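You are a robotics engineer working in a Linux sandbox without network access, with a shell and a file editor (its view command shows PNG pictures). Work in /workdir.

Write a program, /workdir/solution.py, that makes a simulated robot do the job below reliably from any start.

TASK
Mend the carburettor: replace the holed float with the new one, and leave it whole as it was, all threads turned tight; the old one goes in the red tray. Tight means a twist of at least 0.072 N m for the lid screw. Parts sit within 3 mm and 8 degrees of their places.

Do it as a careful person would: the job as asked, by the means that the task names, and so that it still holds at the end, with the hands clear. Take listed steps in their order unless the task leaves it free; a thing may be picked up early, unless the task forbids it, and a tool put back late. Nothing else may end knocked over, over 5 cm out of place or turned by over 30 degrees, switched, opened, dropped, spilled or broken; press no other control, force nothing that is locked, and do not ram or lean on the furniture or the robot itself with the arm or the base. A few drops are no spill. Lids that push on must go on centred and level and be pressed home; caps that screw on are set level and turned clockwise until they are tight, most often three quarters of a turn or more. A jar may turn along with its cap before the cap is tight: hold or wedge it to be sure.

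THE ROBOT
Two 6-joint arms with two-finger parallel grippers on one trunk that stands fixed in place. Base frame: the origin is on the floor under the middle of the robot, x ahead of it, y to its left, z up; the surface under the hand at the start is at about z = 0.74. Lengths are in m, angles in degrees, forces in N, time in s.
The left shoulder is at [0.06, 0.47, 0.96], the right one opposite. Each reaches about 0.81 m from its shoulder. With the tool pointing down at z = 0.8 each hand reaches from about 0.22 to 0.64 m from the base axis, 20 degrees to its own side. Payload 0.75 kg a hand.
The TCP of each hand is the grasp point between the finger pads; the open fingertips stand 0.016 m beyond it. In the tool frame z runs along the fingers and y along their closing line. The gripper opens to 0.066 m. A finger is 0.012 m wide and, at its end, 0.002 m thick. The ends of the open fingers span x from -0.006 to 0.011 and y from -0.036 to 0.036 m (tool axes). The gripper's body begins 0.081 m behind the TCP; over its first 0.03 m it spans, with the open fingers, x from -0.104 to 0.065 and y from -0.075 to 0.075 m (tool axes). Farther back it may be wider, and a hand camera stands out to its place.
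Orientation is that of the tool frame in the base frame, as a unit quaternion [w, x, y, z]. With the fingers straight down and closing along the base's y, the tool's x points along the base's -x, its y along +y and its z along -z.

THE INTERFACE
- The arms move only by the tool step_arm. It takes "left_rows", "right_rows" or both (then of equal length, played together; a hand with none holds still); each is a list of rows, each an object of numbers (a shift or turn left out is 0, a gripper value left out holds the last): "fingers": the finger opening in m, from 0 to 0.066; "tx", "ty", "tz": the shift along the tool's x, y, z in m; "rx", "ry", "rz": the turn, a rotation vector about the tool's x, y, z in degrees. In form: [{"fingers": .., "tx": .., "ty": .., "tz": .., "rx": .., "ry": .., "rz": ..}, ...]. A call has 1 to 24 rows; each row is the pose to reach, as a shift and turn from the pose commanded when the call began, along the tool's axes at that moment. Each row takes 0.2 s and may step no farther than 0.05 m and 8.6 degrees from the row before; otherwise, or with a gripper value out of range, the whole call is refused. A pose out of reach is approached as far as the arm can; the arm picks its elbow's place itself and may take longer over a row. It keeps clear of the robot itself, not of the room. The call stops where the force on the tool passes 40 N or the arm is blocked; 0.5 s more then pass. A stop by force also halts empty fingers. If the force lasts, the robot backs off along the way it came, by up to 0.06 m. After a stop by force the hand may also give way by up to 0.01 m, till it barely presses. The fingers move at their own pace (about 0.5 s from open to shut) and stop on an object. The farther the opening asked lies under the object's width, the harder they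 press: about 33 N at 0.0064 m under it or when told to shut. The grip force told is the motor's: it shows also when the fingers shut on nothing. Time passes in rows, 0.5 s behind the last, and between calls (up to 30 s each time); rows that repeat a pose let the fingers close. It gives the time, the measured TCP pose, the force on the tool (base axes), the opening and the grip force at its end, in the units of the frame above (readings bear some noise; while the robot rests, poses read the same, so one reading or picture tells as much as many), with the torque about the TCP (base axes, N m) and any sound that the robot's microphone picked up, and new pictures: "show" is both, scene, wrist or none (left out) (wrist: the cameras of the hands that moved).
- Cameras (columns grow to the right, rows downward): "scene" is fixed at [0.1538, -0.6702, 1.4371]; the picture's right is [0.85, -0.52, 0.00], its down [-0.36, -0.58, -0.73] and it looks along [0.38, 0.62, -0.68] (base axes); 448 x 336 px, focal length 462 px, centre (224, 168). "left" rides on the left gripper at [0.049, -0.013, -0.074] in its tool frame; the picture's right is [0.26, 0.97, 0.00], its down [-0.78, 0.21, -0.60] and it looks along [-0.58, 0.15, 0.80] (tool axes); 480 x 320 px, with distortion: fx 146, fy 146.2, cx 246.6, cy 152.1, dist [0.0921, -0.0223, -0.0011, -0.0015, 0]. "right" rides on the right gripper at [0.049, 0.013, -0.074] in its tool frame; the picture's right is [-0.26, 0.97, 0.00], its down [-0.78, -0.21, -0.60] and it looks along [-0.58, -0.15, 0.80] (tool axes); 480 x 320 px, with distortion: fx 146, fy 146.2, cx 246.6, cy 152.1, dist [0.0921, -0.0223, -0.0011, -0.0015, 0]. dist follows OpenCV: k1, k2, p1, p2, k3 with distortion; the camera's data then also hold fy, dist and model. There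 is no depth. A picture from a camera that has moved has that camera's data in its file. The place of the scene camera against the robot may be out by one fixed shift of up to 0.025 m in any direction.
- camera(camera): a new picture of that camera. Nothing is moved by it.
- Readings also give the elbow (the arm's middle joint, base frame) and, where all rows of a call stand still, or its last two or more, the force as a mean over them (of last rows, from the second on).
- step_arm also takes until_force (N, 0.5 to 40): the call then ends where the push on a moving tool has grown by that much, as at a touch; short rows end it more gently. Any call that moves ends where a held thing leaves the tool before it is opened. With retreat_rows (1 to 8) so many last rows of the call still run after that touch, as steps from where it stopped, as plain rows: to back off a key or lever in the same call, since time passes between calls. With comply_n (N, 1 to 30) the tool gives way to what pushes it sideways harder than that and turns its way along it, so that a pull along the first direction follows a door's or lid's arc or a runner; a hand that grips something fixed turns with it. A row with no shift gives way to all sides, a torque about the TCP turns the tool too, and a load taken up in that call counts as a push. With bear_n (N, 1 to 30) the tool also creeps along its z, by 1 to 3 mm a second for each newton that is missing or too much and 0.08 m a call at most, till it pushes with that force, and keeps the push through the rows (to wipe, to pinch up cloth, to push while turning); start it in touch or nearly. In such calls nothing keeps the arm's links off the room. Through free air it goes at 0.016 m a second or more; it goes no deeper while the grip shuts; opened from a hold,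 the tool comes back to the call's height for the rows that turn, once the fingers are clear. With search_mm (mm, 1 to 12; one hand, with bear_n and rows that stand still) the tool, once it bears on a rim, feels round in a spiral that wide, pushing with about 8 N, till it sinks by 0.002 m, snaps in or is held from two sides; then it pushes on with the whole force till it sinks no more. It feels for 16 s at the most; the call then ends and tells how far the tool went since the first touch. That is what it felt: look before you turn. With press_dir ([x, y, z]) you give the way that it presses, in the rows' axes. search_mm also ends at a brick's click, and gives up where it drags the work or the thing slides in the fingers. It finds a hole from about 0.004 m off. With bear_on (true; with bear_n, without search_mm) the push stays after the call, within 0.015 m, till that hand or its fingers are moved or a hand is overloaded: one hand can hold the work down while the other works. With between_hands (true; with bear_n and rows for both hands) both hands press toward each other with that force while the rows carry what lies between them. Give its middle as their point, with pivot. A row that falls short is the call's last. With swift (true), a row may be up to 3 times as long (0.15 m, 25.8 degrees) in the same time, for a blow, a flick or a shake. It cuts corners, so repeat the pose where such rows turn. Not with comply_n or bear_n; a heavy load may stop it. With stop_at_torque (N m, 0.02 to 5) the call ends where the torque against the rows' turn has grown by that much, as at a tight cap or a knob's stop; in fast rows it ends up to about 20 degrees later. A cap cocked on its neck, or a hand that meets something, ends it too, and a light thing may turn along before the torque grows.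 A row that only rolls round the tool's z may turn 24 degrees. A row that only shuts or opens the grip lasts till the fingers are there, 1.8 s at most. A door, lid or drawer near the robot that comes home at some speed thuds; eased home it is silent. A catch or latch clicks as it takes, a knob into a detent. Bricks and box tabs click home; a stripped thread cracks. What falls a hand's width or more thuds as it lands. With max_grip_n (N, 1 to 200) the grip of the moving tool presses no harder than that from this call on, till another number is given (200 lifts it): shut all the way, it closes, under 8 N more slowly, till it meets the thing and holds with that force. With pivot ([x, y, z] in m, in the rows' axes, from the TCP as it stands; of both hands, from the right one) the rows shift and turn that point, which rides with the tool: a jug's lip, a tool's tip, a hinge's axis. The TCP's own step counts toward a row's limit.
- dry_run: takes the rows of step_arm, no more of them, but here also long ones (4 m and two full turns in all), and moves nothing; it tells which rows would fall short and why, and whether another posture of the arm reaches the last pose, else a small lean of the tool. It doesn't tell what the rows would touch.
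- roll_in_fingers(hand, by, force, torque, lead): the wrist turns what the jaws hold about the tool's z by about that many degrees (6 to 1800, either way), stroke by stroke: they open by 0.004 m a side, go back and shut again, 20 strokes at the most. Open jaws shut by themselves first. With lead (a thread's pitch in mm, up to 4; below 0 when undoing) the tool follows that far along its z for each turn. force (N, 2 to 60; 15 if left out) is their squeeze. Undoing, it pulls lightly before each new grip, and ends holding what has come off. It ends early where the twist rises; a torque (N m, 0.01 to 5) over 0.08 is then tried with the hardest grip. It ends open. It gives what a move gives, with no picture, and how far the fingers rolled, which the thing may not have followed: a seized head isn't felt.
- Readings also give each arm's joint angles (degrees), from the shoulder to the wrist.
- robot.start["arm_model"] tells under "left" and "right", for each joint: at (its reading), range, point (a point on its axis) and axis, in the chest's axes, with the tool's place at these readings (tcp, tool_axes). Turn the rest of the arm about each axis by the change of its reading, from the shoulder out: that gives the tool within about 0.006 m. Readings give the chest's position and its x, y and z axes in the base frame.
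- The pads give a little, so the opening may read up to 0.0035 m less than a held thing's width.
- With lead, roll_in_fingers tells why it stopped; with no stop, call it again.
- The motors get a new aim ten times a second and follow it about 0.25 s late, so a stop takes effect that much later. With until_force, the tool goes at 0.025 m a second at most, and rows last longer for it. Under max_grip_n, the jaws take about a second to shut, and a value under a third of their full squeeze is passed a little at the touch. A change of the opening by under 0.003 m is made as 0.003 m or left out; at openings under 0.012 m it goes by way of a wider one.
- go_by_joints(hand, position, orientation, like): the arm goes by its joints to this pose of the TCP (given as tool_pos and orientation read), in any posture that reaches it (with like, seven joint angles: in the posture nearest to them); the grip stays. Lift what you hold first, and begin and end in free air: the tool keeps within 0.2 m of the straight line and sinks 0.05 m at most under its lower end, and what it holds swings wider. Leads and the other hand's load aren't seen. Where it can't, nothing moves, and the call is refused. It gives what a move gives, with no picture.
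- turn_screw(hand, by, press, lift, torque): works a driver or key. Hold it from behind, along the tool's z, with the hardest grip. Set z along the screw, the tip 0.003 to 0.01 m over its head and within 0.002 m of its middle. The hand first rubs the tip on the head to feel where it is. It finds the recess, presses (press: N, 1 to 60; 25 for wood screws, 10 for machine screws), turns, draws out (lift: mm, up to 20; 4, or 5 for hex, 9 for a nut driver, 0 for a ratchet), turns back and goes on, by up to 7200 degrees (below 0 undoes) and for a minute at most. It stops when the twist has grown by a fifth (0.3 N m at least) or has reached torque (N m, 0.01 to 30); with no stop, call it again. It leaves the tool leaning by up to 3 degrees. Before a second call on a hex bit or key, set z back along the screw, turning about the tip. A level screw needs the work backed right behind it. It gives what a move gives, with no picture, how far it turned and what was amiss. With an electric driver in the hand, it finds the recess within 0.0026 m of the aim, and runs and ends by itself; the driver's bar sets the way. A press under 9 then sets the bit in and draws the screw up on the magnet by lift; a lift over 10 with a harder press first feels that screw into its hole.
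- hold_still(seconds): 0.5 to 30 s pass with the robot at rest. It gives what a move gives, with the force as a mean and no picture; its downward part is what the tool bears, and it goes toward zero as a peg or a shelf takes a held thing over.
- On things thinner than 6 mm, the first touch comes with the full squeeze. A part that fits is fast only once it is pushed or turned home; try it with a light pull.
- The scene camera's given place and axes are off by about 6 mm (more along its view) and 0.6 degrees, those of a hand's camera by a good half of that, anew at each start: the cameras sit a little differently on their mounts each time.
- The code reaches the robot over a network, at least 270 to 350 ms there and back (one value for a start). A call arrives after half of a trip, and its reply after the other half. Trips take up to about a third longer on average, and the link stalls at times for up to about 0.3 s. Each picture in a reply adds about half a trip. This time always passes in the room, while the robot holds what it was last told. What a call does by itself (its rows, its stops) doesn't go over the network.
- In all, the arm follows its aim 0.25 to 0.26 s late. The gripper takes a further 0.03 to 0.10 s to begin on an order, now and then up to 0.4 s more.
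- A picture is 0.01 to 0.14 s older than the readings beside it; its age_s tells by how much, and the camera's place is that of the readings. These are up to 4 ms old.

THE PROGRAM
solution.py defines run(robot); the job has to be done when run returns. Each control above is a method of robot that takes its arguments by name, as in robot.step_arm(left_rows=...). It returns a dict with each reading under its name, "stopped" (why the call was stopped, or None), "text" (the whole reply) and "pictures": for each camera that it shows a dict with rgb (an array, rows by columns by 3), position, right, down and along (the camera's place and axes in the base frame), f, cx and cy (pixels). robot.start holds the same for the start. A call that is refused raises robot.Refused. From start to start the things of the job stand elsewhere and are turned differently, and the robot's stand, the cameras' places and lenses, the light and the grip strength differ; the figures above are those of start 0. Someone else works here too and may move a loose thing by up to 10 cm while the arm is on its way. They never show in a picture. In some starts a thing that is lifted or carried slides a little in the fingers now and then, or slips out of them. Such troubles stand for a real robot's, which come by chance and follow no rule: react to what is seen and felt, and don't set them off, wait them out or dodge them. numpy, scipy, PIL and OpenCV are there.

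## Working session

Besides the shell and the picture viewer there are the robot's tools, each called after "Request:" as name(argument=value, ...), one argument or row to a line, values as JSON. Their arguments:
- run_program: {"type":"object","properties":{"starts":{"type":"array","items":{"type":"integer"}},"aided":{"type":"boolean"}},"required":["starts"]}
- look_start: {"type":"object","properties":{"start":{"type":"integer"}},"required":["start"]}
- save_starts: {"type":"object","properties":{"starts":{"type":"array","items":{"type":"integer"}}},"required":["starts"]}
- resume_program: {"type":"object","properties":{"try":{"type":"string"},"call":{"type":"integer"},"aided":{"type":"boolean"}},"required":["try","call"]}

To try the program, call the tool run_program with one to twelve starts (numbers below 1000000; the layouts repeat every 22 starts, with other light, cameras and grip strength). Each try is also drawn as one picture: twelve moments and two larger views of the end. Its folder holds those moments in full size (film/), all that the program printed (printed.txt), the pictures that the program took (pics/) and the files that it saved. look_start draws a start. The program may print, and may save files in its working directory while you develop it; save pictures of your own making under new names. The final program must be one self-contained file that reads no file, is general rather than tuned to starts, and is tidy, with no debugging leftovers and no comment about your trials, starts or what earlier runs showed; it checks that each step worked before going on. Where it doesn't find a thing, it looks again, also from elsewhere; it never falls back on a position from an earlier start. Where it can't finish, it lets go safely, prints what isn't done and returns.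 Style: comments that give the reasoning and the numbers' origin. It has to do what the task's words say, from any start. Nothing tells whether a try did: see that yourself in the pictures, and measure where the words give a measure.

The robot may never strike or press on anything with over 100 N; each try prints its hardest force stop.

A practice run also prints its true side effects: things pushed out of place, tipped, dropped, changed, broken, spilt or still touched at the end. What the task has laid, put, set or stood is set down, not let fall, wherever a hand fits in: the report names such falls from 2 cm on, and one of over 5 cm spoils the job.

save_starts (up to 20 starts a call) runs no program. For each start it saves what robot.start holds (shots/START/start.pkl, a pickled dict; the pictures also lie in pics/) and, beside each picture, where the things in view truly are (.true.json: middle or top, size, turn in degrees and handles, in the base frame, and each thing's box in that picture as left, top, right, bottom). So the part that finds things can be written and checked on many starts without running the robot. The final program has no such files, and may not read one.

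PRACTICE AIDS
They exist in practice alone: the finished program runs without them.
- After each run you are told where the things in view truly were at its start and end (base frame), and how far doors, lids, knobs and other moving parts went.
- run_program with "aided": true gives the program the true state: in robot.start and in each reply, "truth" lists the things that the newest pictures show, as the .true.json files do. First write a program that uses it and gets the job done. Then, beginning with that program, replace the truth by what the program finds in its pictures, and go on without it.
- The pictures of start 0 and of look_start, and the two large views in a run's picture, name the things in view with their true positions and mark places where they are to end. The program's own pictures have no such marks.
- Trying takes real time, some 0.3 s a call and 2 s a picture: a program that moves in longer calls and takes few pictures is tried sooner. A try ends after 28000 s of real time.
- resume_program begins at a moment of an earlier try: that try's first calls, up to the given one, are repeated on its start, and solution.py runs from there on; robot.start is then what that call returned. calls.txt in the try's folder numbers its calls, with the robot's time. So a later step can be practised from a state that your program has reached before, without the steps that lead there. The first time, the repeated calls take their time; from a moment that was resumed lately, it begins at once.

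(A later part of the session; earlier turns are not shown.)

Request:
run_program(
  starts=[1,2,9,19],
  aided=true,
)

```text
start 1: the program ran to its end; ended at 1071 s after 606 calls; force stops 0; side effects: cb screw1 is still touched; picture: runs/054_start1/film.png
truly, at the start (base frame, m): new float middle [0.557, 0.128, 0.766], turned -132.0 degrees; float chamber lid middle [0.483, -0.09, 0.821], turned -90.0 degrees; red tray top [0.468, 0.036, 0.744], turned 7.0 degrees; cross screwdriver middle [0.407, -0.251, 0.755], turned 80.0 degrees; screw block middle [0.483, -0.251, 0.746], turned -81.0 degrees; red tray middle [0.468, 0.036, 0.751], turned -173.0 degrees; finned head middle [0.398, -0.45, 0.755], turned -90.0 degrees; new barrel middle [0.556, -0.465, 0.778], turned -90.0 degrees; carburettor leaflet middle [0.752, -0.12, 0.873], turned -74.0 degrees
truly, at the end (base frame, m): new float middle [0.557, 0.128, 0.766], turned -132.0 degrees; float chamber lid middle [0.483, -0.089, 0.821], turned -71.0 degrees; lid screw middle [0.244, -0.375, 0.979], turned -161.0 degrees; red tray top [0.468, 0.036, 0.744], turned 7.0 degrees; finned head middle [0.398, -0.45, 0.755], turned -90.0 degrees; cross screwdriver middle [0.407, -0.251, 0.755], turned 80.0 degrees; head nut middle [0.326, -0.56, 0.754], turned -90.0 degrees; brass washer middle [0.378, -0.56, 0.757], turned -90.0 degrees; head nut middle [0.326, -0.607, 0.754], turned -90.0 degrees; brass washer middle [0.378, -0.607, 0.757], turned -90.0 degrees; screw block middle [0.485, -0.25, 0.746], turned -77.0 degrees; head nut middle [0.326, -0.654, 0.754], turned -90.0 degrees; new piston middle [0.483, -0.575, 0.762], turned -90.0 degrees; brass washer middle [0.378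, -0.654, 0.757], turned -90.0 degrees; new barrel middle [0.556, -0.465, 0.778], turned -90.0 degrees; head nut middle [0.326, -0.701, 0.754], turned -90.0 degrees
  0.] 0.1
 540    970   hold [ 2.3  0.  13.8] tip 0 right screw est [  1.1 -29.5  79.4] y-77 t0 ERR [ 0.1  0.5 -0.6] true y-71 t3
 544    977   peck from [ 0.2 -0.6  7.4] to [2.3 0.4 6. ]
 547    980   look r [  1.2 -28.8 104.8] yaw 90 lean 0.4 91/94 True corr [ 0. -0.  0.] 0.1
 547    980   hold [ 2.3  0.  13.8] tip -2 right screw est [  1.3 -31.2  86.6] y-77 t2 ERR [-0.7 -0.2 -0.4] true y-71 t3
 550    986   peck from [0.2 0.2 8.4] to [0.8 1.4 5.9]
 553    990   look r [ -0.3 -29.2 102.9] yaw 90 lean 2.0 94/99 True corr [0.  0.  0.1] 0.1
 553    990   hold [ 2.3  0.  13.8] tip -2 right screw est [ -0.3 -30.9  84.7] y-77 t0 ERR [-0.3  0.1 -0.3] true y-71 t1
 568   1009   unsettled 15 [1.  0.1 0.5] [-0.1  0.4 -0.2]
 569   1011   peck from [0.1 1.2 8.6] to [-0.2  0.8  6. ]
 572   1015   look r [  1.3 -28.8 103.8] yaw 90 lean 2.2 94/100 True corr [-0.2 -0.   0. ] 0.1
 572   1015   hold [ 2.3  0.  13.8] tip 0 right screw est [  1.4 -30.4  85.5] y-77 t2 ERR [-0.6 -0.4 -0.5] true y-71 t1
 575   1020   peck from [-0.1 -0.1  8.9] to [-0.3  0.1  1.6]
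 577   1024   lowered 2.8 miss [1.1 1.2 2.7] fz 9.8
 580   1028   look r [ -0.4 -28.6  99.6] yaw 90 lean 0.1 92/95 True corr [-0.1  0.1  0. ] 0.1
 580   1028   hold [ 2.3  0.  13.8] tip -2 right screw est [ -0.3 -31.   81.5] y-76 t2 ERR [-0.3  0.  -0.5] true y-71 t3
 584   1035   peck from [-0.5 -0.   8.7] to [1.5 1.1 5.6]
 587   1039   look r [  0.4 -29.1 103.3] yaw 90 lean 2.0 97/101 True corr [-0.1 -0.4 -0. ] 0.1
 587   1039   hold [ 2.3  0.  13.8] tip 0 right screw est [  0.5 -30.8  85. ] y-77 t2 ERR [-0.5  0.2  0. ] true y-71 t1
 600   1056   peck from [0.4 0.2 7.5] to [-0.1 -1.5  1.8]
 602   1060   lowered 2.3 miss [0.7 0.9 2.3] fz 12.7
 603   1062  FAILED Failure('the right screw will not go into its hole')
Traceback (most recent call last):
  File "solution.py", line 1822, in run
    say('=====',k,step[0]); job.persist(*step[1:]); sw_stats()
                            ~~~~~~~~~~~^^^^^^^^^^^
  File "solution.py", line 1227, in persist
    return step(*arguments)
  File "solution.py", line 1613, in put_back
    self.plant(arm, screw, self.bench.lid_hole)
    ~~~~~~~~~~^^^^^^^^^^^^^^^^^^^^^^^^^^^^^^^^^
  File "solution.py", line 1732, in w
    try: return g(s,*a,**k)
                ~^^^^^^^^^^
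  File "solution.py", line 1545, in plant
    raise Failure(f"the {screw.name} will not go into its hole")
<run_path>.Failure: the right screw will not go into its hole

 603   1062  > free_hand
 604   1064  > park right

start 2: the program ran to its end; ended at 1290 s after 664 calls; force stops 0; side effects: none; picture: runs/054_start2/film.png
truly, at the start (base frame, m): new float middle [0.559, 0.199, 0.766], turned 70.0 degrees; float chamber lid middle [0.483, 0.06, 0.821], turned -90.0 degrees; red tray top [0.344, 0.134, 0.744], turned 107.0 degrees; cross screwdriver middle [0.376, -0.065, 0.755], turned 58.0 degrees; red tray middle [0.344, 0.134, 0.751], turned -73.0 degrees; finned head middle [0.398, -0.3, 0.755], turned -90.0 degrees
truly, at the end (base frame, m): new float middle [0.559, 0.199, 0.766], turned 70.0 degrees; float chamber lid middle [0.483, 0.06, 0.821], turned -89.0 degrees; lid screw middle [0.355, 0.012, 0.748], turned -134.0 degrees; red tray top [0.344, 0.134, 0.744], turned 107.0 degrees; head nut middle [0.326, -0.41, 0.754], turned -90.0 degrees; head nut middle [0.326, -0.457, 0.754], turned -90.0 degrees; brass washer middle [0.378, -0.41, 0.757], turned -90.0 degrees; head nut middle [0.326, -0.504, 0.754], turned -90.0 degrees; finned head middle [0.398, -0.3, 0.755], turned -90.0 degrees; head nut middle [0.326, -0.551, 0.754], turned -90.0 degrees; small parts board middle [0.353, -0.535, 0.751], turned -90.0 degrees; new piston middle [0.483, -0.425, 0.762], turned -90.0 degrees; piston pin middle [0.326, -0.62, 0.756], turned 23.0 degrees; needle bearing middle [0.378, -0.599, 0.759], turned 90.0 degrees; red tray middle [0.344, 0.134, 0.751], turned -73.0 degrees; new spark plug middle [0.377, -0.657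, 0.783], turned -90.0 degrees
r [0. 0. 0.] 0.0
 631   1231   screw True [ 3.1 -0.2 30. ] right screw est [-40.5 122.1   4.5] y-19 t0 ERR [ 0.5 -0.9  1.5] true y-134 t77
 634   1236   look l [-39.2 118.7  22.1] yaw -90 lean 0.2 29/88 False corr [0. 0. 0.] 0.0
 634   1236   screw True [ 3.6 -1.1 13.2] right screw est [-40.2 122.4   4.5] y-19 t0 ERR [ 0.8 -0.6  1.5] true y-134 t77
 640   1244   unsettled 6 [-1.3 -0.6 -0.7] [ 0.2 -0.4  0.1]
 641   1244   look l [-39.6 120.6  21.5] yaw -90 lean 0.5 32/87 False corr [0. 0. 0.] 0.0
 641   1244   screw True [ 2.1 -0.8 12.7] right screw est [-40.3 122.8   4.5] y-19 t0 ERR [ 0.7 -0.2  1.5] true y-134 t77
 643   1246   look l [-40.3 119.5  21.5] yaw -90 lean 0.1 33/88 False corr [0. 0. 0.] 0.0
 643   1246   screw True [ 2.8 -0.2 12.6] right screw est [-40.5 122.4   4.5] y-19 t0 ERR [ 0.5 -0.6  1.5] true y-134 t77
 644   1249   grip 0.0068 23.3 [-40.1 119.3  22.3] yaw -90 lean 0.2 [ 3.   0.  11.5]
 645   1250   !! None stopped in row 3 (left hand): the held thing left the tool; the commanded pose is now the measured one
Trying again: the right screw slipped out of the fingers.
 645   1250  > free_hand
Trying again: the left hand cannot reach that far.
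 649   1260  > free_hand
 654   1269  look l [  1.1 -36.2 100.3] yaw -90 lean 4.7 168/175 True corr [ 0.3 -0.2 -0.2] 0.1
 654   1269  lift None expected 0.2 right screw est [  0.  -31.   66.3] y0 t0 ERR [128.   17.   58.3] true y-134 t0
 657   1274  look l [  1.7 -33.5 102.7] yaw -70 lean 4.4 182/207 True corr [ 0.5  0.2 -0.3] 0.1
 657   1274  lift None expected 0.2 right screw est [  0.  -31.   66.3] y0 t0 ERR [128.   17.   58.3] true y-134 t0
 660   1279  look l [ -2.1 -33.7  99.6] yaw -110 lean 3.8 146/148 True corr [ 0.  -0.2  0.2] 0.1
 660   1279  lift None expected 0.2 right screw est [  0.  -31.   66.3] y0 t0 ERR [128.   17.   58.3] true y-134 t0
 660   1279  FAILED Failure('the right screw cannot be seen in the lid')
Traceback (most recent call last):
  File "solution.py", line 1822, in run
    say('=====',k,step[0]); job.persist(*step[1:]); sw_stats()
                            ~~~~~~~~~~~^^^^^^^^^^^
  File "solution.py", line 1227, in persist
    return step(*arguments)
  File "solution.py", line 1615, in put_back
    self.inspect(arm, screw)
    ~~~~~~~~~~~~^^^^^^^^^^^^
  File "solution.py", line 1455, in inspect
    raise Failure(f"the {screw.name} cannot be seen in the lid")
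<run_path>.Failure: the right screw cannot be seen in the lid

 660   1279  > free_hand
 662   1283  > park left

start 9: the program ran to its end; ended at 1127 s after 661 calls; force stops 0; side effects: cb screw0 is still touched; picture: runs/054_start9/film.png
truly, at the start (base frame, m): new float middle [0.572, -0.024, 0.766], turned 83.0 degrees; float chamber lid middle [0.533, -0.19, 0.821], turned -90.0 degrees; red tray top [0.475, -0.029, 0.744], turned -103.0 degrees; cross screwdriver middle [0.422, -0.289, 0.755], turned 73.0 degrees; red tray middle [0.475, -0.029, 0.751], turned 77.0 degrees; screw block middle [0.607, -0.324, 0.746], turned -87.0 degrees; finned head middle [0.448, -0.55, 0.755], turned -90.0 degrees
truly, at the end (base frame, m): new float middle [0.572, -0.024, 0.766], turned 83.0 degrees; float chamber lid middle [0.533, -0.19, 0.821], turned -100.0 degrees; lid screw middle [0.236, -0.38, 0.976], turned 46.0 degrees; red tray top [0.475, -0.029, 0.744], turned -103.0 degrees; cross screwdriver middle [0.422, -0.289, 0.755], turned 73.0 degrees; finned head middle [0.448, -0.55, 0.755], turned -90.0 degrees; head nut middle [0.376, -0.66, 0.754], turned -90.0 degrees; head nut middle [0.376, -0.707, 0.754], turned -90.0 degrees
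om [-0.1 -0.3  7.4] to [0.9 0.6 6.1]
 570    997   look r [  0.5  36.9 101.5] yaw 90 lean 1.7 136/164 True corr [ 0.1 -0.   0.2] 0.1
 570    997   hold [ 3.4  0.  12.8] tip 2 left screw est [ 0.7 33.2 84.4] y-82 t1 ERR [-0.3  0.2 -0.6] true y136 t5
 579   1010   peck from [-0.2  0.3  8. ] to [0.7 0.8 6.2]
 582   1013   look r [  1.6  35.6 106.6] yaw 90 lean 1.6 131/161 True corr [-0.4  0.3  0.2] 0.0
 582   1013   hold [ 3.4  0.  12.8] tip 0 left screw est [ 1.8 31.8 89.4] y-82 t2 ERR [-0.2 -0.2  0.4] true y136 t4
 597   1034   peck from [-0.2 -0.4  8. ] to [-0.3  0.2  5.9]
 600   1038   look r [ -0.4  34.7 102.3] yaw 90 lean 0.1 126/161 True corr [-0.2 -0.3  0.1] 0.1
 600   1038   hold [ 3.4  0.  12.8] tip 2 left screw est [-0.4 31.5 85.1] y-82 t2 ERR [0.6 0.5 0.1] true y136 t3
 613   1056   peck from [-0.1 -0.3  7.4] to [0.4 0.6 6.2]
 616   1059   look r [ -0.9  35.6 101.2] yaw 90 lean 1.8 131/161 True corr [-0.1  0.1  0.2] 0.1
 616   1059   hold [ 3.4  0.  12.8] tip 2 left screw est [-0.9 31.8 84.1] y-82 t0 ERR [ 0.1 -0.2  0.1] true y135 t5
 631   1080   peck from [-0.1  0.6  8.3] to [ 1.3 -0.1  6.2]
 634   1083   look r [  1.   35.  106.9] yaw 90 lean 1.8 129/162 True corr [-0.3  0.1  0. ] 0.1
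 634   1083   hold [ 3.4  0.  12.8] tip 0 left screw est [ 1.1 31.1 89.8] y-82 t2 ERR [ 0.1  0.1 -0.2] true y136 t5
 638   1091   peck from [0.  0.  8.5] to [-1.6 -1.1  6. ]
 641   1094   look r [ -0.4  33.8 102.8] yaw 90 lean 0.3 134/163 True corr [0.1 0.1 0.1] 0.1
 641   1094   hold [ 3.1  0.  12.8] tip 0 left screw est [-0.3 30.8 85.6] y-82 t0 ERR [ 0.7 -0.2 -0.4] true y136 t3
 656   1114   unsettled 15 [1.1 1.2 0.6] [-0.4  0.1  0.1]
 657   1116   peck from [1.4 1.1 8.6] to [1.8 1.5 5.8]
 658   1118  FAILED Failure('the left screw will not go into its hole')
Traceback (most recent call last):
  File "solution.py", line 1822, in run
    say('=====',k,step[0]); job.persist(*step[1:]); sw_stats()
                            ~~~~~~~~~~~^^^^^^^^^^^
  File "solution.py", line 1227, in persist
    return step(*arguments)
  File "solution.py", line 1613, in put_back
    self.plant(arm, screw, self.bench.lid_hole)
    ~~~~~~~~~~^^^^^^^^^^^^^^^^^^^^^^^^^^^^^^^^^
  File "solution.py", line 1732, in w
    try: return g(s,*a,**k)
                ~^^^^^^^^^^
  File "solution.py", line 1545, in plant
    raise Failure(f"the {screw.name} will not go into its hole")
<run_path>.Failure: the left screw will not go into its hole

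 658   1118  > free_hand
 659   1120  > park right

start 19: the program ran to its end; ended at 734 s after 345 calls; force stops 0; side effects: none; picture: runs/054_start19/film.png
truly, at the start (base frame, m): new float middle [0.476, 0.184, 0.766], turned -13.0 degrees; float chamber lid middle [0.433, 0.01, 0.821], turned -90.0 degrees; lid screw middle [0.433, 0.041, 0.806], turned -90.0 degrees; lid screw middle [0.433, -0.021, 0.806], turned -90.0 degrees; red tray top [0.36, 0.15, 0.744], turned 68.0 degrees; red tray middle [0.36, 0.15, 0.751], turned -112.0 degrees; cross screwdriver middle [0.343, -0.144, 0.755], turned 34.0 degrees; screw block middle [0.492, -0.153, 0.746], turned -118.0 degrees; finned head middle [0.348, -0.35, 0.755], turned -90.0 degrees
truly, at the end (base frame, m): new float middle [0.476, 0.184, 0.766], turned -13.0 degrees; float chamber lid middle [0.433, 0.01, 0.821], turned -88.0 degrees; lid screw middle [0.32, -0.018, 0.748], turned 22.0 degrees; red tray top [0.36, 0.15, 0.744], turned 68.0 degrees; head nut middle [0.276, -0.46, 0.754], turned -90.0 degrees; finned head middle [0.348, -0.35, 0.755], turned -90.0 degrees; brass washer middle [0.328, -0.46, 0.757], turned -90.0 degrees; head nut middle [0.276, -0.507, 0.754], turned -90.0 degrees; brass washer middle [0.328, -0.507, 0.757], turned -90.0 degrees; head nut middle [0.276, -0.554, 0.754], turned -90.0 degrees; brass washer middle [0.328, -0.554, 0.757], turned -90.0 degrees; new piston middle [0.433, -0.475, 0.762], turned -90.0 degrees; head nut middle [0.276, -0.601, 0.754], turned -90.0 degrees; small parts board middle [0.303, -0.585, 0.751], turned -90.0 degrees; brass washer middle [0.328, -0.601, 0.757], turned -90.0 degrees; new barrel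 middle [0.506, -0.365, 0.778], turned -90.0 degrees
.1  0.8] true y-78 t1
Trying again: the right screw is not where it was stood.
 315    681  > free_hand
 317    685  > fetch right right screw
 321    692   look r [  51.1 -176.4   83.6] yaw 90 lean 0.3 28/28 True corr [-0.2  0.  -0.3] 0.1
 321    692   spot True screw block est [  60.3 -163.2    7.9] y63 t0 ERR [-0.7 -2.2  1.9] true y-117 t0
 323    694   look r [  52.9 -177.5   45.7] yaw 90 lean 0.4 31/35 True corr [ 0.1 -0.3  0.2] 0.1
 323    694   spot True screw block est [  59.9 -163.8    7.1] y63 t0 ERR [-1.1 -2.8  1.1] true y-117 t0
 323    694   screw False [ 2.2  1.  28.7] right screw est [  51.7 -179.8   12.6] y63 t0 ERR [-2.3 -2.8  0.6] true y-78 t1
Trying again: the right screw is not where it was stood.
 323    694  > free_hand
 325    698  > fetch right right screw
 329    704   look r [  53.2 -176.    87.1] yaw 90 lean 0.8 28/30 True corr [-0.2  0.1 -0.2] 0.1
 329    704   spot True screw block est [  60.1 -163.2    7.7] y63 t0 ERR [-0.9 -2.2  1.7] true y-117 t0
 331    707   look r [  51.5 -178.1   44.9] yaw 90 lean 0.4 31/31 True corr [ 0.  -0.3 -0. ] 0.1
 331    707   spot True screw block est [  60.1 -163.9    7.2] y63 t0 ERR [-0.9 -2.9  1.2] true y-117 t0
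 331    707   screw False [ 1.7 -0.5 27.7] right screw est [  51.9 -179.9   12.8] y63 t0 ERR [-2.1 -2.9  0.8] true y-78 t1
Trying again: the right screw is not where it was stood.
 331    707  > free_hand
 333    711  > fetch right right screw
 337    717   look r [  53.4 -178.5   85.6] yaw 90 lean 0.4 26/27 True corr [-0.1  0.1 -0.1] 0.1
 337    717   spot True screw block est [  60.3 -163.6    8. ] y63 t0 ERR [-0.7 -2.6  2. ] true y-117 t0
 339    720   look r [  50.6 -178.3   45. ] yaw 90 lean 0.4 32/32 True corr [-0.2 -0.4 -0.4] 0.2
 339    720   spot True screw block est [  60.  -163.9    7.4] y63 t0 ERR [-1.  -2.9  1.4] true y-117 t0
 339    720   screw False [ 1.4 -1.2 27.7] right screw est [  51.8 -179.9   13. ] y63 t0 ERR [-2.2 -2.9  1. ] true y-78 t1
Trying again: the right screw is not where it was stood.
 339    720  > free_hand
 341    724  FAILED Failure('the right screw is not where it was stood')
Traceback (most recent call last):
  File "solution.py", line 1822, in run
    say('=====',k,step[0]); job.persist(*step[1:]); sw_stats()
                            ~~~~~~~~~~~^^^^^^^^^^^
  File "solution.py", line 1232, in persist
    raise Failure(str(trouble))
<run_path>.Failure: the right screw is not where it was stood

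 341    724  > free_hand
 343    727  > park right
```

```bash
cd /workdir; grep -v "^ *[0-9]* *[0-9]* *sw \|unsettled" runs/054_start1/printed.txt | awk '/===== 1 /,0' | cut -c1-175 | head -130
```

```text
  23     38  ===== 1 take the right screw out
  26     43  look r [  0.1 -27.8 121.4] yaw 90 lean 0.2 101/101 True corr [ 0.2  0.4 -0.1] 0.2
  28     46  look r [  0.8 -27.2 100.6] yaw 90 lean 0.1 102/103 True corr [-0.   0.2  0.2] 0.1
  28     46  lift -1.0 expected 0.0 right screw est [  0.  -31.   65.3] y0 t0 ERR [ 0.   0.  -0.7] true y-90 t0
  28     46  > wind right right screw 1 3
  31     52   lowered -1.3 miss [ 0.   0.7 -1.3] fz 7.0
  31     52   straddle True [ 0.7 -0.1  2.4]
  39     70   look r [  0.4 -26.6 102.9] yaw 90 lean 0.3 99/101 True corr [0.1 0.3 0.1] 0.1
  39     70   lift -1.0 expected 0.2 right screw est [  0.  -31.   65.3] y0 t0 ERR [ 0.   0.  -1.7] true y-5 t0
  41     75   lowered -1.1 miss [ 0.5  0.5 -1.1] fz 4.6
  41     75   straddle True [0.6 0.6 2.6]
  46     91     wound 33.7 right screw est [  0.  -31.   66.3] y0 t0 ERR [ 0.   0.  -0.7] true y171 t0
  46     91  > wind right right screw 1 9
  68    143  look r [  1.3 -25.7 106.5] yaw 91 lean 0.4 102/103 True corr [0.4 0.2 0. ] 0.1
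  68    143  lift 1.8 expected 1.9 right screw est [  0.  -31.   68.1] y0 t0 ERR [ 0.   0.  -0.9] true y-123 t0
  68    143  > wind right right screw 1 12
  71    149   lowered -1.3 miss [-0.3 -1.1 -1.3] fz 5.0
  71    149   straddle True [-1.1 -0.2  2.4]
 100    220  draw True 0.0078 [ -3.4 -29.6 102.5] yaw 128 lean 0.4
 100    220  > plant right right screw  screw block
 104    226   look r [  -3.5 -139.7   82.2] yaw 90 lean 0.8 5/11 False corr [0. 0. 0.] 0.0
 104    226   spot True screw block est [  -0.7 -161.3    7.1] y-81 t0 ERR [-0.7 -0.3  1.1] true y-81 t0
 104    226   hold [ 2.9  0.  11. ] tip 2 right screw est [  -3.3 -142.2   66.8] y-19 t2 ERR [-0.3 -0.2  0.8] true y-124 t1
 106    230   look r [  -2.6 -138.8   41.8] yaw 90 lean 1.9 6/11 False corr [0. 0. 0.] 0.0
 106    230   spot True screw block est [  -1.5 -161.5    6.8] y-81 t0 ERR [-1.5 -0.5  0.8] true y-81 t0
 106    230   hold [ 2.6  0.  11. ] tip -2 right screw est [  -2.6 -142.    26.5] y-19 t4 ERR [-0.6 -0.  -0.5] true y-125 t2
 109    236   peck from [-0.3 -0.4  7.4] to [1.7 0.9 1.9]
 110    238   lowered -1.9 miss [ 0.5  0.7 -2. ] fz 1.8
 110    238   > release right
 113    243  ===== 2 take the left screw out
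 117    250  look r [ -2.1  32.2 107.4] yaw 90 lean 1.3 162/166 True corr [-0.5 -0.9 -0.2] 0.4
 119    253  look r [-2.3 32.7 89.4] yaw 90 lean 1.6 160/168 True corr [0.7 1.3 0.3] 0.1
 119    253  lift -0.6 expected 0.0 left screw est [ 0.  31.  65.7] y0 t0 ERR [ 0.   0.  -0.3] true y-90 t0
 119    253  > wind right left screw 1 3
 127    280     wound 32.7 left screw est [ 0.  31.  66.3] y0 t0 ERR [ 0.   0.  -0.7] true y-36 t0
 127    280  > wind right left screw 1 9
 149    333  look r [  1.4  34.2 103.4] yaw 90 lean 0.2 167/169 True corr [0.6 0.5 0.3] 0.3
 149    333  lift 2.8 expected 2.1 left screw est [ 0.  31.  69.1] y0 t0 ERR [0.  0.  1.1] true y29 t0
 149    333  > wind right left screw 1 6
 152    338   lowered 0.0 miss [ 0.4 -0.1  0. ] fz 1.9
 152    338   straddle True [-0.1  0.5  3.7]
 171    384  lowered 2.4 miss [0.  0.1 2.4] fz 7.6
 171    384  draw False 0.008 [-0.4 33.3 87.7] yaw 108 lean 0.6
 171    384  > wind right left screw 1 2
 181    407  lowered 2.6 miss [-0.1  0.6  2.6] fz 11.6
 181    407  draw False 0.0078 [ 0.1 32.8 87.8] yaw 108 lean 0.7
 181    407  > wind right left screw 1 2
 189    426  draw True 0.0078 [  1.6  35.9 116. ] yaw 129 lean 1.3
 189    426  > plant right left screw  screw block
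 193    433   look r [   3.2 -174.4   88.2] yaw 90 lean 1.8 2/6 False corr [0. 0. 0.] 0.0
 193    433   spot True screw block est [  -0.2 -160.     6.9] y-82 t0 ERR [-0.2 -0.   0.9] true y-81 t0
 193    433   hold [ 3.8  0.  11.1] tip -3 left screw est [   3.5 -178.    72.6] y-19 t2 ERR [-0.5  0.  -0.4] true y-17 t1
 195    437   look r [   3.2 -174.3   43.3] yaw 90 lean 2.9 5/10 False corr [0. 0. 0.] 0.0
 195    437   spot True screw block est [  -0.1 -160.4    6.7] y-82 t0 ERR [-0.1 -0.4  0.7] true y-81 t0
 195    437   hold [ 4.   0.  11.1] tip 1 left screw est [   3.2 -177.4   27.7] y-20 t4 ERR [-0.8 -0.4 -0.3] true y-17 t2
 200    445   peck from [-0.2 -0.5  7. ] to [-0.3  0.5 -0.7]
 201    447   lowered -3.0 miss [ 0.6  0.4 -3. ] fz -3.1
 201    447   > release right
 204    452  ===== 3 cycle back
 204    452  > fetch right left screw
 208    458   look r [   2.8 -176.    79.9] yaw 90 lean 0.4 45/59 True corr [-0.6 -0.5 -1. ] 0.5
 208    458   spot True screw block est [  -0.2 -161.     6.6] y-81 t0 ERR [-0.2 -1.   0.6] true y-81 t0
 210    461   look r [   2.5 -176.4   46.1] yaw 90 lean 0.2 45/72 True corr [-0.2 -0.3 -0.3] 0.2
 210    461   spot True screw block est [  -1.  -160.7    5.7] y-82 t0 ERR [-1.  -0.7 -0.3] true y-81 t0
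 210    461   screw True [ 2.1 -0.3 30.6] left screw est [   2.8 -178.4   11.2] y-82 t0 ERR [-1.2 -0.4 -0.8] true y-17 t0
 214    466   look r [   6.5 -173.7   31.5] yaw 90 lean 1.0 40/50 True corr [-0.1 -0.3 -0.2] 0.1
 214    466   screw True [ 5.6  4.2 15.8] left screw est [   2.5 -179.3   11.2] y-82 t0 ERR [-1.5 -1.3 -0.8] true y-17 t0
 216    468   look r [   2.6 -176.    29.6] yaw 90 lean 0.3 39/50 True corr [-0.2 -0.1 -0. ] 0.1
 216    468   screw True [ 3.5  0.3 14. ] left screw est [   2.4 -179.5   11.2] y-82 t0 ERR [-1.6 -1.5 -0.8] true y-17 t0
 217    470   grip 0.0078 33.1 [   2.7 -175.9   29.5] yaw 90 lean 0.2 [ 3.6  0.  11.9]
 218    473  > plant right left screw 
 222    480   look r [ -0.9  35.7 130.1] yaw 90 lean 0.6 170/172 True corr [-1.  0. -1.] 0.2
 222    480   hold [ 2.8  0.  13.9] tip -4 left screw est [ -1.   32.4 111.7] y-82 t4 ERR [-0.   0.4  0.7] true y-17 t1
 224    484   look r [-1.6 32.8 96.2] yaw 90 lean 3.1 166/175 True corr [0.1 0.5 0.8] 0.1
 224    484   hold [ 2.6  0.  13.9] tip -6 left screw est [-1.8 30.8 77.7] y-82 t3 ERR [ 0.2 -0.2 -0.3] true y-17 t3
 233    496   peck from [0.1 0.1 7.9] to [1.2 0.7 6.3]
 236    500   look r [ -0.7  31.2 101.4] yaw 90 lean 5.7 173/176 True corr [0.  0.4 0.1] 0.2
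 236    500   hold [ 2.8  0.  13.9] tip -6 left screw est [-0.8 29.8 82.9] y-81 t0 ERR [ 0.2 -0.2 -0.1] true y-16 t5
 242    509   peck from [-0.3  0.   8.3] to [-2.  -1.7  2.3]
 243    511   lowered 0.2 miss [-0.6  0.3  0.3] fz 3.9
 243    511   > release right
 249    520  look r [  0.5  34.9 102.6] yaw 90 lean 0.4 169/173 True corr [-0.2  0.5  0.2] 0.2
 249    520  lift 4.8 expected 3.5 left screw est [ 0.  31.  71.1] y0 t0 ERR [0.  0.  1.1] true y-22 t0
 249    520  ===== 4 cycle out
 252    526  lowered -1.8 miss [-0.6 -0.3 -1.8] fz 8.3
 252    526  straddle True [-0.3 -0.6  1.9]
 256    534  draw True 0.008 [ -2.8  36.2 102. ] yaw 128 lean 0.8
 256    534  > plant right left screw  screw block
 260    542   look r [  -1.2 -174.8   74.5] yaw 90 lean 0.9 10/10 False corr [0. 0. 0.] 0.0
 260    542   spot True screw block est [  -0.3 -160.1    5.8] y-81 t0 ERR [-1.3 -0.1 -0.2] true y-81 t0
 260    542   hold [ 7.2  0.  10.3] tip 7 left screw est [  -1.5 -181.3   59.8] y-19 t8 ERR [-0.5 -0.3 -0.2] true y-45 t1
 262    545   look r [  -0.2 -170.    37.4] yaw 90 lean 7.1 0/4 False corr [0. 0. 0.] 0.0
 262    545   spot True screw block est [  -0.7 -160.     6.2] y-81 t0 ERR [-1.7 -0.   0.2] true y-81 t0
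 262    545   hold [ 6.9  0.  10.3] tip 7 left screw est [  -0.2 -178.1   23.6] y-19 t0 ERR [-1.2 -0.1 -0.4] true y-44 t8
 265    551   peck from [-0.  -0.1  8.7] to [ 0.2 -0.3 -0.3]
 266    552   lowered -2.7 miss [ 0.   0.1 -2.7] fz 1.7
 266    552   > release right
 269    558  ===== 5 cycle back
 269    558  > fetch right right screw
 273    564   look r [  -3.4 -138.5   81.4] yaw 90 lean 0.1 54/64 True corr [-0.2 -0.5 -0.6] 0.3
 273    564   spot True screw block est [  -0.9 -160.9    6. ] y-81 t0 ERR [-0.9 -0.9  0. ] true y-80 t0
 275    567   look r [  -3.8 -139.2   45.6] yaw 90 lean 0.0 52/82 True corr [-0.2 -0.3 -0.3] 0.2
 275    567   spot True screw block est [  -1.2 -161.4    6. ] y-81 t0 ERR [-1.2 -1.4  0. ] true y-80 t0
 275    567   screw True [ 4.  -0.7 29.6] right screw est [  -3.2 -143.2   11.5] y-81 t0 ERR [-1.2 -1.2  0.5] true y-123 t0
 279    572   look r [  -2.7 -139.9   28.7] yaw 90 lean 0.2 48/63 True corr [-0.3 -0.1 -0.1] 0.1
 279    572   screw True [ 3.7  0.8 12.8] right screw est [  -3.4 -143.7   11.5] y-81 t0 ERR [-1.4 -1.7  0.5] true y-123 t0
 286    580   look r [  -3.5 -140.1   28.8] yaw 90 lean 0.3 50/64 True corr [ 0.2 -0.1 -0.2] 0.1
 286    580   screw True [ 3.2 -0.  12.9] right screw est [  -3.4 -143.4   11.5] y-81 t0 ERR [-1.4 -1.4  0.5] true y-123 t0
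 287    582   grip 0.0078 33.4 [  -4.4 -140.7   28.8] yaw 90 lean 0.5 [ 2.6  0.  10.9]
 288    585  > plant right right screw 
 292    592   look r [ -0.2 -28.3 138.8] yaw 90 lean 0.5 96/97 True corr [ 0.1 -0.   0. ] 0.1
 292    592   hold [ 2.9  0.  12.9] tip 0 right screw est [ -0.2 -31.3 121.5] y-81 t0 ERR [-0.2 -0.3  0.5] true y-123 t1
 294    595   look r [ -0.2 -28.4  99.4] yaw 90 lean 0.7 94/95 True corr [0.  0.2 0.2] 0.1
 294    595   hold [ 2.9  0.  12.9] tip -4 right screw est [ -0.3 -31.7  82.2] y-81 t4 ERR [-0.3 -0.7  0.2] true y-123 t1
 305    611   peck from [ 0.  -0.2  7.2] to [1.  0.1 4. ]
 308    614   look r [ -1.3 -29.2 101.5] yaw 90 lean 3.4 96/100 True corr [-0.  -0.   0.1] 0.1
 308    614   hold [ 2.9  0.  12.9] tip 0 right screw est [ -1.4 -31.   84. ] y-81 t4 ERR [-0.4 -1.   0. ] true y-123 t4
 313    623   peck from [ 0.3 -0.   7.1] to [-0.  -0.5 -0.5]
 314    624   lowered 0.3 miss [-0.3  0.1  0.3] fz 7.3
 314    624   > release right
 320    633  look r [  0.5 -27.7 103. ] yaw 90 lean 0.3 99/101 True corr [0.1 0.  0.2] 0.1
 320    633  lift 3.6 expected 3.5 right screw est [  0.  -31.   69.9] y0 t0 ERR [ 0.   0.  -0.1] true y-123 t0
 320    633  ===== 6 cycle out
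 324    640  lowered -0.7 miss [ 1.6  1.  -0.7] fz 2.3
 324    640  straddle True [1.  1.6 3. ]
 328    649  draw True 0.0078 [ -0.9 -28.  105.7] yaw 130 lean 0.7
 328    649  > plant right right screw  screw block
 332    656   look r [  -6.3 -141.8   80.5] yaw 90 lean 0.5 12/16 False corr [0. 0. 0.] 0.0
 332    656   spot True screw block est [  -0.6 -160.5    6. ] y-81 t0 ERR [-0.6 -0.5  0. ] true y-80 t0
 332    656   hold [ 1.8  0.  10.8] tip 0 right screw est [  -6.4 -143.7   65.3] y-20 t0 ERR [-0.4  0.3 -0.7] true y-72 t3
```

```bash
cd /workdir; grep -v "^ *[0-9]* *[0-9]* *sw \|unsettled\| look " runs/054_start2/printed.txt | awk '/===== 1 /,0' | cut -c1-160 | head -170
```

```text
  27     47  ===== 1 take the right screw out
  27     47  > park right
  28     53  > calibrate left
  35     63   mount [ 4.4 -1.6 -4.3] 0.81
  36     63   carb True left [478.3  50.9 739.6] [-0.3  0.1  0.1  2.2  0.  -0.2]
  49     88  lift -1.0 expected 0.0 right screw est [  0.  -31.   65.3] y0 t0 ERR [ 0.  -0.  -0.7] true y-90 t0
  49     88  > wind left right screw 1 3
  57    108   lift -1.2 expected 0.2 right screw est [  0.  -31.   65.1] y0 t0 ERR [ 0.  -0.  -1.9] true y-21 t0
  66    124   lowered -1.2 miss [-0.  -0.4 -1.2] fz 0.4
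  66    124   straddle True [ 0.5 -0.1  3. ]
  75    145   lift 0.0 expected 0.2 right screw est [  0.  -31.   66.3] y0 t0 ERR [ 0.  -0.  -0.7] true y68 t0
  78    151   lowered -1.4 miss [ 0.9 -0.8 -1.5] fz 5.4
  78    151   straddle True [ 0.9 -1.1  2.8]
  81    159     wound 22.9 right screw est [  0.  -31.   66.3] y0 t0 ERR [ 0.  -0.  -0.7] true y153 t0
  81    159  > wind left right screw 1 9
  90    178   lift 0.4 expected 0.3 right screw est [  0.  -31.   66.7] y0 t0 ERR [ 0.  -0.  -0.3] true y-126 t0
 101    197   lowered -1.7 miss [-0.7 -0.  -1.6] fz 9.4
 101    197   straddle True [0.2 0.5 2.5]
 110    215   lift 0.6 expected 0.6 right screw est [  0.  -31.   66.9] y0 t0 ERR [ 0.  -0.  -0.1] true y-36 t0
 111    219   lowered -1.3 miss [-1.  -0.2 -1.3] fz -1.0
 111    219   straddle True [0.2 1.  2.9]
 133    272  lift 2.2 expected 1.8 right screw est [  0.  -31.   68.5] y0 t0 ERR [ 0.  -0.  -0.5] true y-154 t0
 133    272  > wind left right screw 1 10
 139    283   lift 1.8 expected 2.2 right screw est [  0.  -31.   68.1] y0 t0 ERR [ 0.  -0.  -0.9] true y-156 t0
 150    308   lift 2.0 expected 2.1 right screw est [  0.  -31.   68.3] y0 t0 ERR [ 0.  -0.  -0.7] true y-58 t0
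 152    313   lowered -1.4 miss [-1.9  0.8 -1.3] fz 1.7
 152    313   straddle True [-0.9  2.   2.8]
 166    344   lift 3.0 expected 2.5 right screw est [  0.  -31.   69.3] y0 t0 ERR [ 0.  -0.   0.3] true y177 t0
 169    350   lowered -1.4 miss [-0.3 -0.8 -1.5] fz 4.0
 169    350   straddle True [0.9 0.3 2.8]
 179    370   lift 3.4 expected 3.2 right screw est [  0.  -31.   69.7] y0 t0 ERR [ 0.  -0.  -0.3] true y-94 t0
 187    382   lowered -1.3 miss [ 0.  -0.6 -1.3] fz 1.6
 187    382   straddle True [ 0.7 -0.1  2.9]
 197    404   lift 3.4 expected 3.5 right screw est [  0.  -31.   69.7] y0 t0 ERR [ 0.  -0.  -0.3] true y77 t0
 200    411   lowered -0.7 miss [-0.5 -0.9 -0.7] fz -0.2
 200    411   straddle True [1.  0.5 3.5]
 210    432  lift 4.0 expected 3.5 right screw est [  0.  -31.   70.3] y0 t0 ERR [ 0.  -0.   0.3] true y-150 t0
 214    440  lowered -1.4 miss [-1.4  0.8 -1.3] fz 1.6
 214    440  straddle True [-0.8  1.3  2.8]
 218    449  draw True 0.0082 [  1.9 -32.1 115.2] yaw -51 lean 5.2
 218    449  > set_aside left 
 218    449   free [-40. 130.  10.]
 222    456   free [-40. 130.  10.]
 222    456   > set_down left  -90
 225    463    lowered 0.2 miss [-0.   1.   0.2] fz 10.6
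 225    463    > release left
 228    469  ===== 2 take the left screw out
 234    479  lift -0.8 expected 0.0 left screw est [ 0.  31.  65.5] y0 t0 ERR [ 0.   0.  -0.5] true y-90 t0
 234    479  > wind left left screw 1 3
 237    485   lowered -1.5 miss [ 1.3 -1.5 -1.5] fz 5.4
 237    485   straddle True [ 1.6 -1.3  2.2]
 244    512     wound 22.9 left screw est [ 0.  31.  66.3] y0 t0 ERR [0.  0.  0.3] true y-85 t0
 244    512  > wind left left screw 1 9
 259    550   lift -1.6 expected 1.2 left screw est [ 0.  31.  64.7] y0 t0 ERR [ 0.   0.  -1.3] true y-81 t0
 264    560   lowered -1.3 miss [ 0.6 -0.6 -1.3] fz 0.8
 264    560   straddle True [ 0.7 -0.6  2.4]
 278    595  lift 0.4 expected 0.9 left screw est [ 0.  31.  66.7] y0 t0 ERR [ 0.   0.  -0.3] true y-60 t0
 278    595  > wind left left screw 1 3
 281    601   lowered -1.2 miss [-0.   0.5 -1.2] fz 2.5
 281    601   straddle True [-0.5  0.   2.6]
 288    627     wound 23.7 left screw est [ 0.  31.  66.3] y0 t0 ERR [ 0.   0.  -1.7] true y-158 t0
 288    627  > wind left left screw 1 9
 300    657   lift 2.2 expected 1.4 left screw est [ 0.  31.  68.5] y0 t0 ERR [0.  0.  0.5] true y104 t0
 305    666   lowered -1.3 miss [ 0.4  0.8 -1.3] fz 3.5
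 305    666   straddle True [-0.8 -0.4  2.4]
 321    708  lift 3.2 expected 3.2 left screw est [ 0.  31.  69.5] y0 t0 ERR [ 0.   0.  -0.5] true y-94 t0
 321    708  > wind left left screw 1 4
 327    717   lowered 0.3 miss [1.1 0.2 0.3] fz 2.5
 327    717   straddle True [-0.2 -1.2  4. ]
 339    750  draw True 0.0078 [  2.3  27.4 111. ] yaw -52 lean 0.5
 339    750  > set_aside left 
 339    750   free [-115.  -35.   10.]
 343    757   free [-120.  -40.   10.]
 343    757   > set_down left  -90
 346    765    lowered 0.9 miss [2.4 0.1 0.9] fz 7.6
 346    765    > release left
 349    770  ===== 3 cycle back
 349    770  > fetch left left screw
 355    779   screw True [ 4.4  0.2 29.2] left screw est [-120.   -43.     6.1] y-18 t0 ERR [ 0.   0.  -1.9] true y-69 t0
 359    784   screw True [ 1.7  2.5 10.2] left screw est [-120.1  -43.     6.1] y-18 t0 ERR [-0.1  0.  -1.9] true y-69 t0
 366    793   screw True [ 3.  -0.  12.4] left screw est [-120.   -43.4    6.1] y-18 t0 ERR [ 0.  -0.4 -1.9] true y-69 t0
 367    795   grip 0.0078 22.6 [-120.   -46.7   23.9] yaw -90 lean 0.5 [ 3.2  0.  11.4]
 368    798  > plant left left screw 
 372    805   hold [ 3.2  0.  13.4] tip 10 left screw est [  0.6  30.7 120.6] y-18 t10 ERR [-0.4 -1.3 -2.4] true y-70 t1
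 374    809   hold [ 3.   0.  13.4] tip 8 left screw est [ 0.3 30.6 80.8] y-18 t2 ERR [ 0.3 -0.4 -2.2] true y-70 t10
 382    821   peck from [0.1 0.3 7.7] to [-0.4 -0.4  1.3]
 383    823   lowered 1.3 miss [ 0.5 -0.2  1.4] fz 0.3
 383    823   > release left
 389    832  lift 4.0 expected 3.5 left screw est [ 0.  31.  70.3] y0 t0 ERR [0.  0.  0.3] true y-78 t0
 389    832  ===== 4 cycle out
 391    836  lowered 1.2 miss [ 0.6 -1.2  1.2] fz 2.6
 391    836  straddle True [ 1.2 -0.6  4.8]
 395    846  draw True 0.0082 [  1.   25.9 109.6] yaw -52 lean 1.3
 395    846  > set_aside left 
 395    846   free [-120.  -40.   10.]
 399    852   free [-130.  -45.   10.]
 399    852   > set_down left  -90
 402    860    lowered -0.4 miss [ 0.6 -1.2 -0.4] fz 4.9
 402    860    > release left
 405    866  ===== 5 cycle back
 405    866  > fetch left right screw
 411    876   screw True [-0.  -3.4 28.4] right screw est [-44.9 128.3   5.6] y-19 t0 ERR [ 1.1 -0.7 -2.4] true y-107 t0
 414    880   screw True [ 2.3  1.4 12.4] right screw est [-44.6 128.3   5.6] y-19 t0 ERR [ 1.4 -0.7 -2.4] true y-107 t0
 421    889   screw True [ 3.2 -0.8 13.3] right screw est [-44.6 128.    5.6] y-19 t0 ERR [ 1.4 -1.  -2.4] true y-107 t0
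 423    891   screw True [ 3.   0.7 13.3] right screw est [-44.4 128.1   5.6] y-19 t0 ERR [ 1.6 -0.9 -2.4] true y-107 t0
 424    893   grip 0.0082 23.1 [-45.1 124.7  23.4] yaw -90 lean 0.1 [ 3.5  0.  11.3]
 425    896  > plant left right screw 
 429    903   hold [ 3.7  0.  13.3] tip 20 right screw est [  0.1 -31.  105.3] y-19 t24 ERR [ 0.1 -1.  -1.7] true y-107 t6
 431    906   hold [ 3.5  0.  13.3] tip 36 right screw est [ -2.2 -33.5  74.5] y-20 t32 ERR [-0.2 -3.5 -1.5] true y-103 t14
 447    930   peck from [-1.1  1.3  9.9] to [ 0.7 -0.8  5. ]
 450    934   hold [ 2.   0.  13.3] tip 28 right screw est [ -2.1 -28.4  81.4] y-17 t29 ERR [ 0.9 -1.4 -2.6] true y-105 t28
 453    940   peck from [ 0.  -0.6  8.4] to [0.  0.2 3.9]
 456    944   hold [ 2.   0.  13.3] tip 28 right screw est [ -2.4 -28.2  76.1] y-19 t24 ERR [ 0.6 -1.2 -2.9] true y-108 t22
 466    960   peck from [0.3 0.5 8.1] to [ 2.4 -2.1  4.4]
 469    963   hold [ 2.   0.  13.3] tip 28 right screw est [ -0.5 -29.5  85.8] y-18 t26 ERR [ 0.5 -1.5 -3.2] true y-107 t23
 485    986   peck from [-0.1 -0.   8. ] to [1.2 0.3 3.5]
 488    990   hold [ 1.7  0.  13.3] tip 36 right screw est [ -1.9 -29.4  77.9] y-19 t31 ERR [ 1.1 -2.4 -3.1] true y-107 t23
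 491    996   peck from [ 0.3 -0.4  8.4] to [0.  0.1 4.2]
 494   1000   hold [ 2.   0.  13.3] tip 26 right screw est [ -0.6 -29.6  87.4] y-16 t29 ERR [ 1.4 -1.6 -3.6] true y-105 t29
 510   1023   peck from [ 0.7 -1.2  8.2] to [ 0.6 -1.5  3.6]
 513   1027   hold [ 2.2  0.  13.3] tip 36 right screw est [ -0.9 -30.6  86.2] y-20 t33 ERR [ 1.1 -1.6 -2.8] true y-109 t25
 515   1032   peck from [-0.2 -0.1  7.8] to [ 0.6 -1.6  0.6]
 516   1034   lowered 1.2 miss [ 1.6 -1.   1.1] fz 8.4
 516   1034   > release left
 522   1043  lift -1.8 expected 3.5 right screw est [  0.  -31.   64.5] y0 t0 ERR [ 1.  -1.  -7.5] true y-100 t29
 522   1043  ===== 6 cycle out
 529   1056  lowered 4.9 miss [0.9 0.1 4.9] fz 11.5
 529   1056  straddle False [-0.3 -0.7  9.1]
 534   1067  draw True 0.0078 [  0.7 -30.6 108.6] yaw -52 lean 4.6
 534   1067  > set_aside left 
 534   1067   free [-40. 130.  10.]
 538   1074   free [-40. 130.  10.]
 538   1074   > set_down left  -90
 541   1082    lowered -0.7 miss [ 0.9  1.2 -0.8] fz 8.4
 541   1082    > release left
 544   1088  ===== 7 cycle back
 544   1088  > fetch left left screw
 550   1098   screw True [ 1.6  1.6 26.5] left screw est [-127.7  -46.1    5.1] y-19 t0 ERR [ 0.3 -0.1 -2.9] true y-101 t0
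 554   1104   screw True [0.7 1.4 9.2] left screw est [-127.4  -46.4    5.1] y-19 t0 ERR [ 0.6 -0.4 -2.9] true y-101 t0
 561   1112   screw True [ 2.3  0.2 13.1] left screw est [-127.6  -46.4    5.1] y-19 t0 ERR [ 0.4 -0.4 -2.9] true y-101 t0
 562   1115   grip 0.0082 23.0 [-127.6  -48.9   22.5] yaw -90 lean 0.0 [ 2.5  0.  11. ]
 563   1118  > plant left left screw 
 567   1125   hold [ 3.  0. 13.] tip 12 left screw est [  0.6  31.2 121.9] y-19 t12 ERR [-0.4 -0.8 -2.1] true y-101 t0
 569   1128   hold [ 2.5  0.  13. ] tip 10 left screw est [ 1.1 30.1 82. ] y-19 t1 ERR [ 0.1 -0.9 -2. ] true y-102 t11
 585   1151   peck from [-1.7 -0.3  2.9] to [-2.7 -0.5  0.6]
 586   1153   lowered -2.0 miss [ 0.2 -0.5 -2. ] fz 10.9
 586   1153   > release left
 592   1163  lift 3.4 expected 3.5 left screw est [ 0.  31.  69.7] y0 t0 ERR [ 0.   0.  -0.3] true y-102 t0
 592   1163  ===== 8 cycle out
 597   1174  draw True 0.0082 [-2.6 33.  98.9] yaw -52 lean 1.0
 597   1174  > set_aside left 
 597   1174   free [-130.  -45.   10.]
 601   1181   free [-130.  -45.   10.]
 601   1181   > set_down left  -90
 604   1189    lowered 1.4 miss [ 1.4 -1.5  1.3] fz 7.4
 604   1189    > release left
 607   1194  ===== 9 cycle back
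 607   1194  > fetch left right screw
 613   1204   screw True [-2.6  0.2 28.7] right screw est [-41.  122.9   4.5] y-19 t0 ERR [ 1.  -0.1  1.5] true y-40 t77
 616   1209   screw True [ 4.  -2.5 14.8] right screw est [-41.3 122.8   4.5] y-19 t0 ERR [ 0.7 -0.2  1.5] true y-40 t77
 621   1215   screw True [ 2.7  0.1 13.9] right screw est [-41.  122.5   4.5] y-19 t0 ERR [ 1.  -0.5  1.5] true y-40 t77
Trying again: the fingers missed the right screw.
 623   1218  > free_hand
 625   1222  > fetch left right screw
 631   1231   screw True [ 3.1 -0.2 30. ] right screw est [-40.5 122.1   4.5] y-19 t0 ERR [ 0.5 -0.9  1.5] true y-134 t77
 634   1236   screw True [ 3.6 -1.1 13.2] right screw est [-40.2 122.4   4.5] y-19 t0 ERR [ 0.8 -0.6  1.5] true y-134 t77
 641   1244   screw True [ 2.1 -0.8 12.7] right screw est [-40.3 122.8   4.5] y-19 t0 ERR [ 0.7 -0.2  1.5] true y-134 t77
 643   1246   screw True [ 2.8 -0.2 12.6] right screw est [-40.5 122.4   4.5] y-19 t0 ERR [ 0.5 -0.6  1.5] true y-134 t77
 644   1249   grip 0.0068 23.3 [-40.1 119.3  22.3] yaw -90 lean 0.2 [ 3.   0.  11.5]
 645   1250   !! None stopped in row 3 (left hand): the held thing left the tool; the commanded pose is now the measured one
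```

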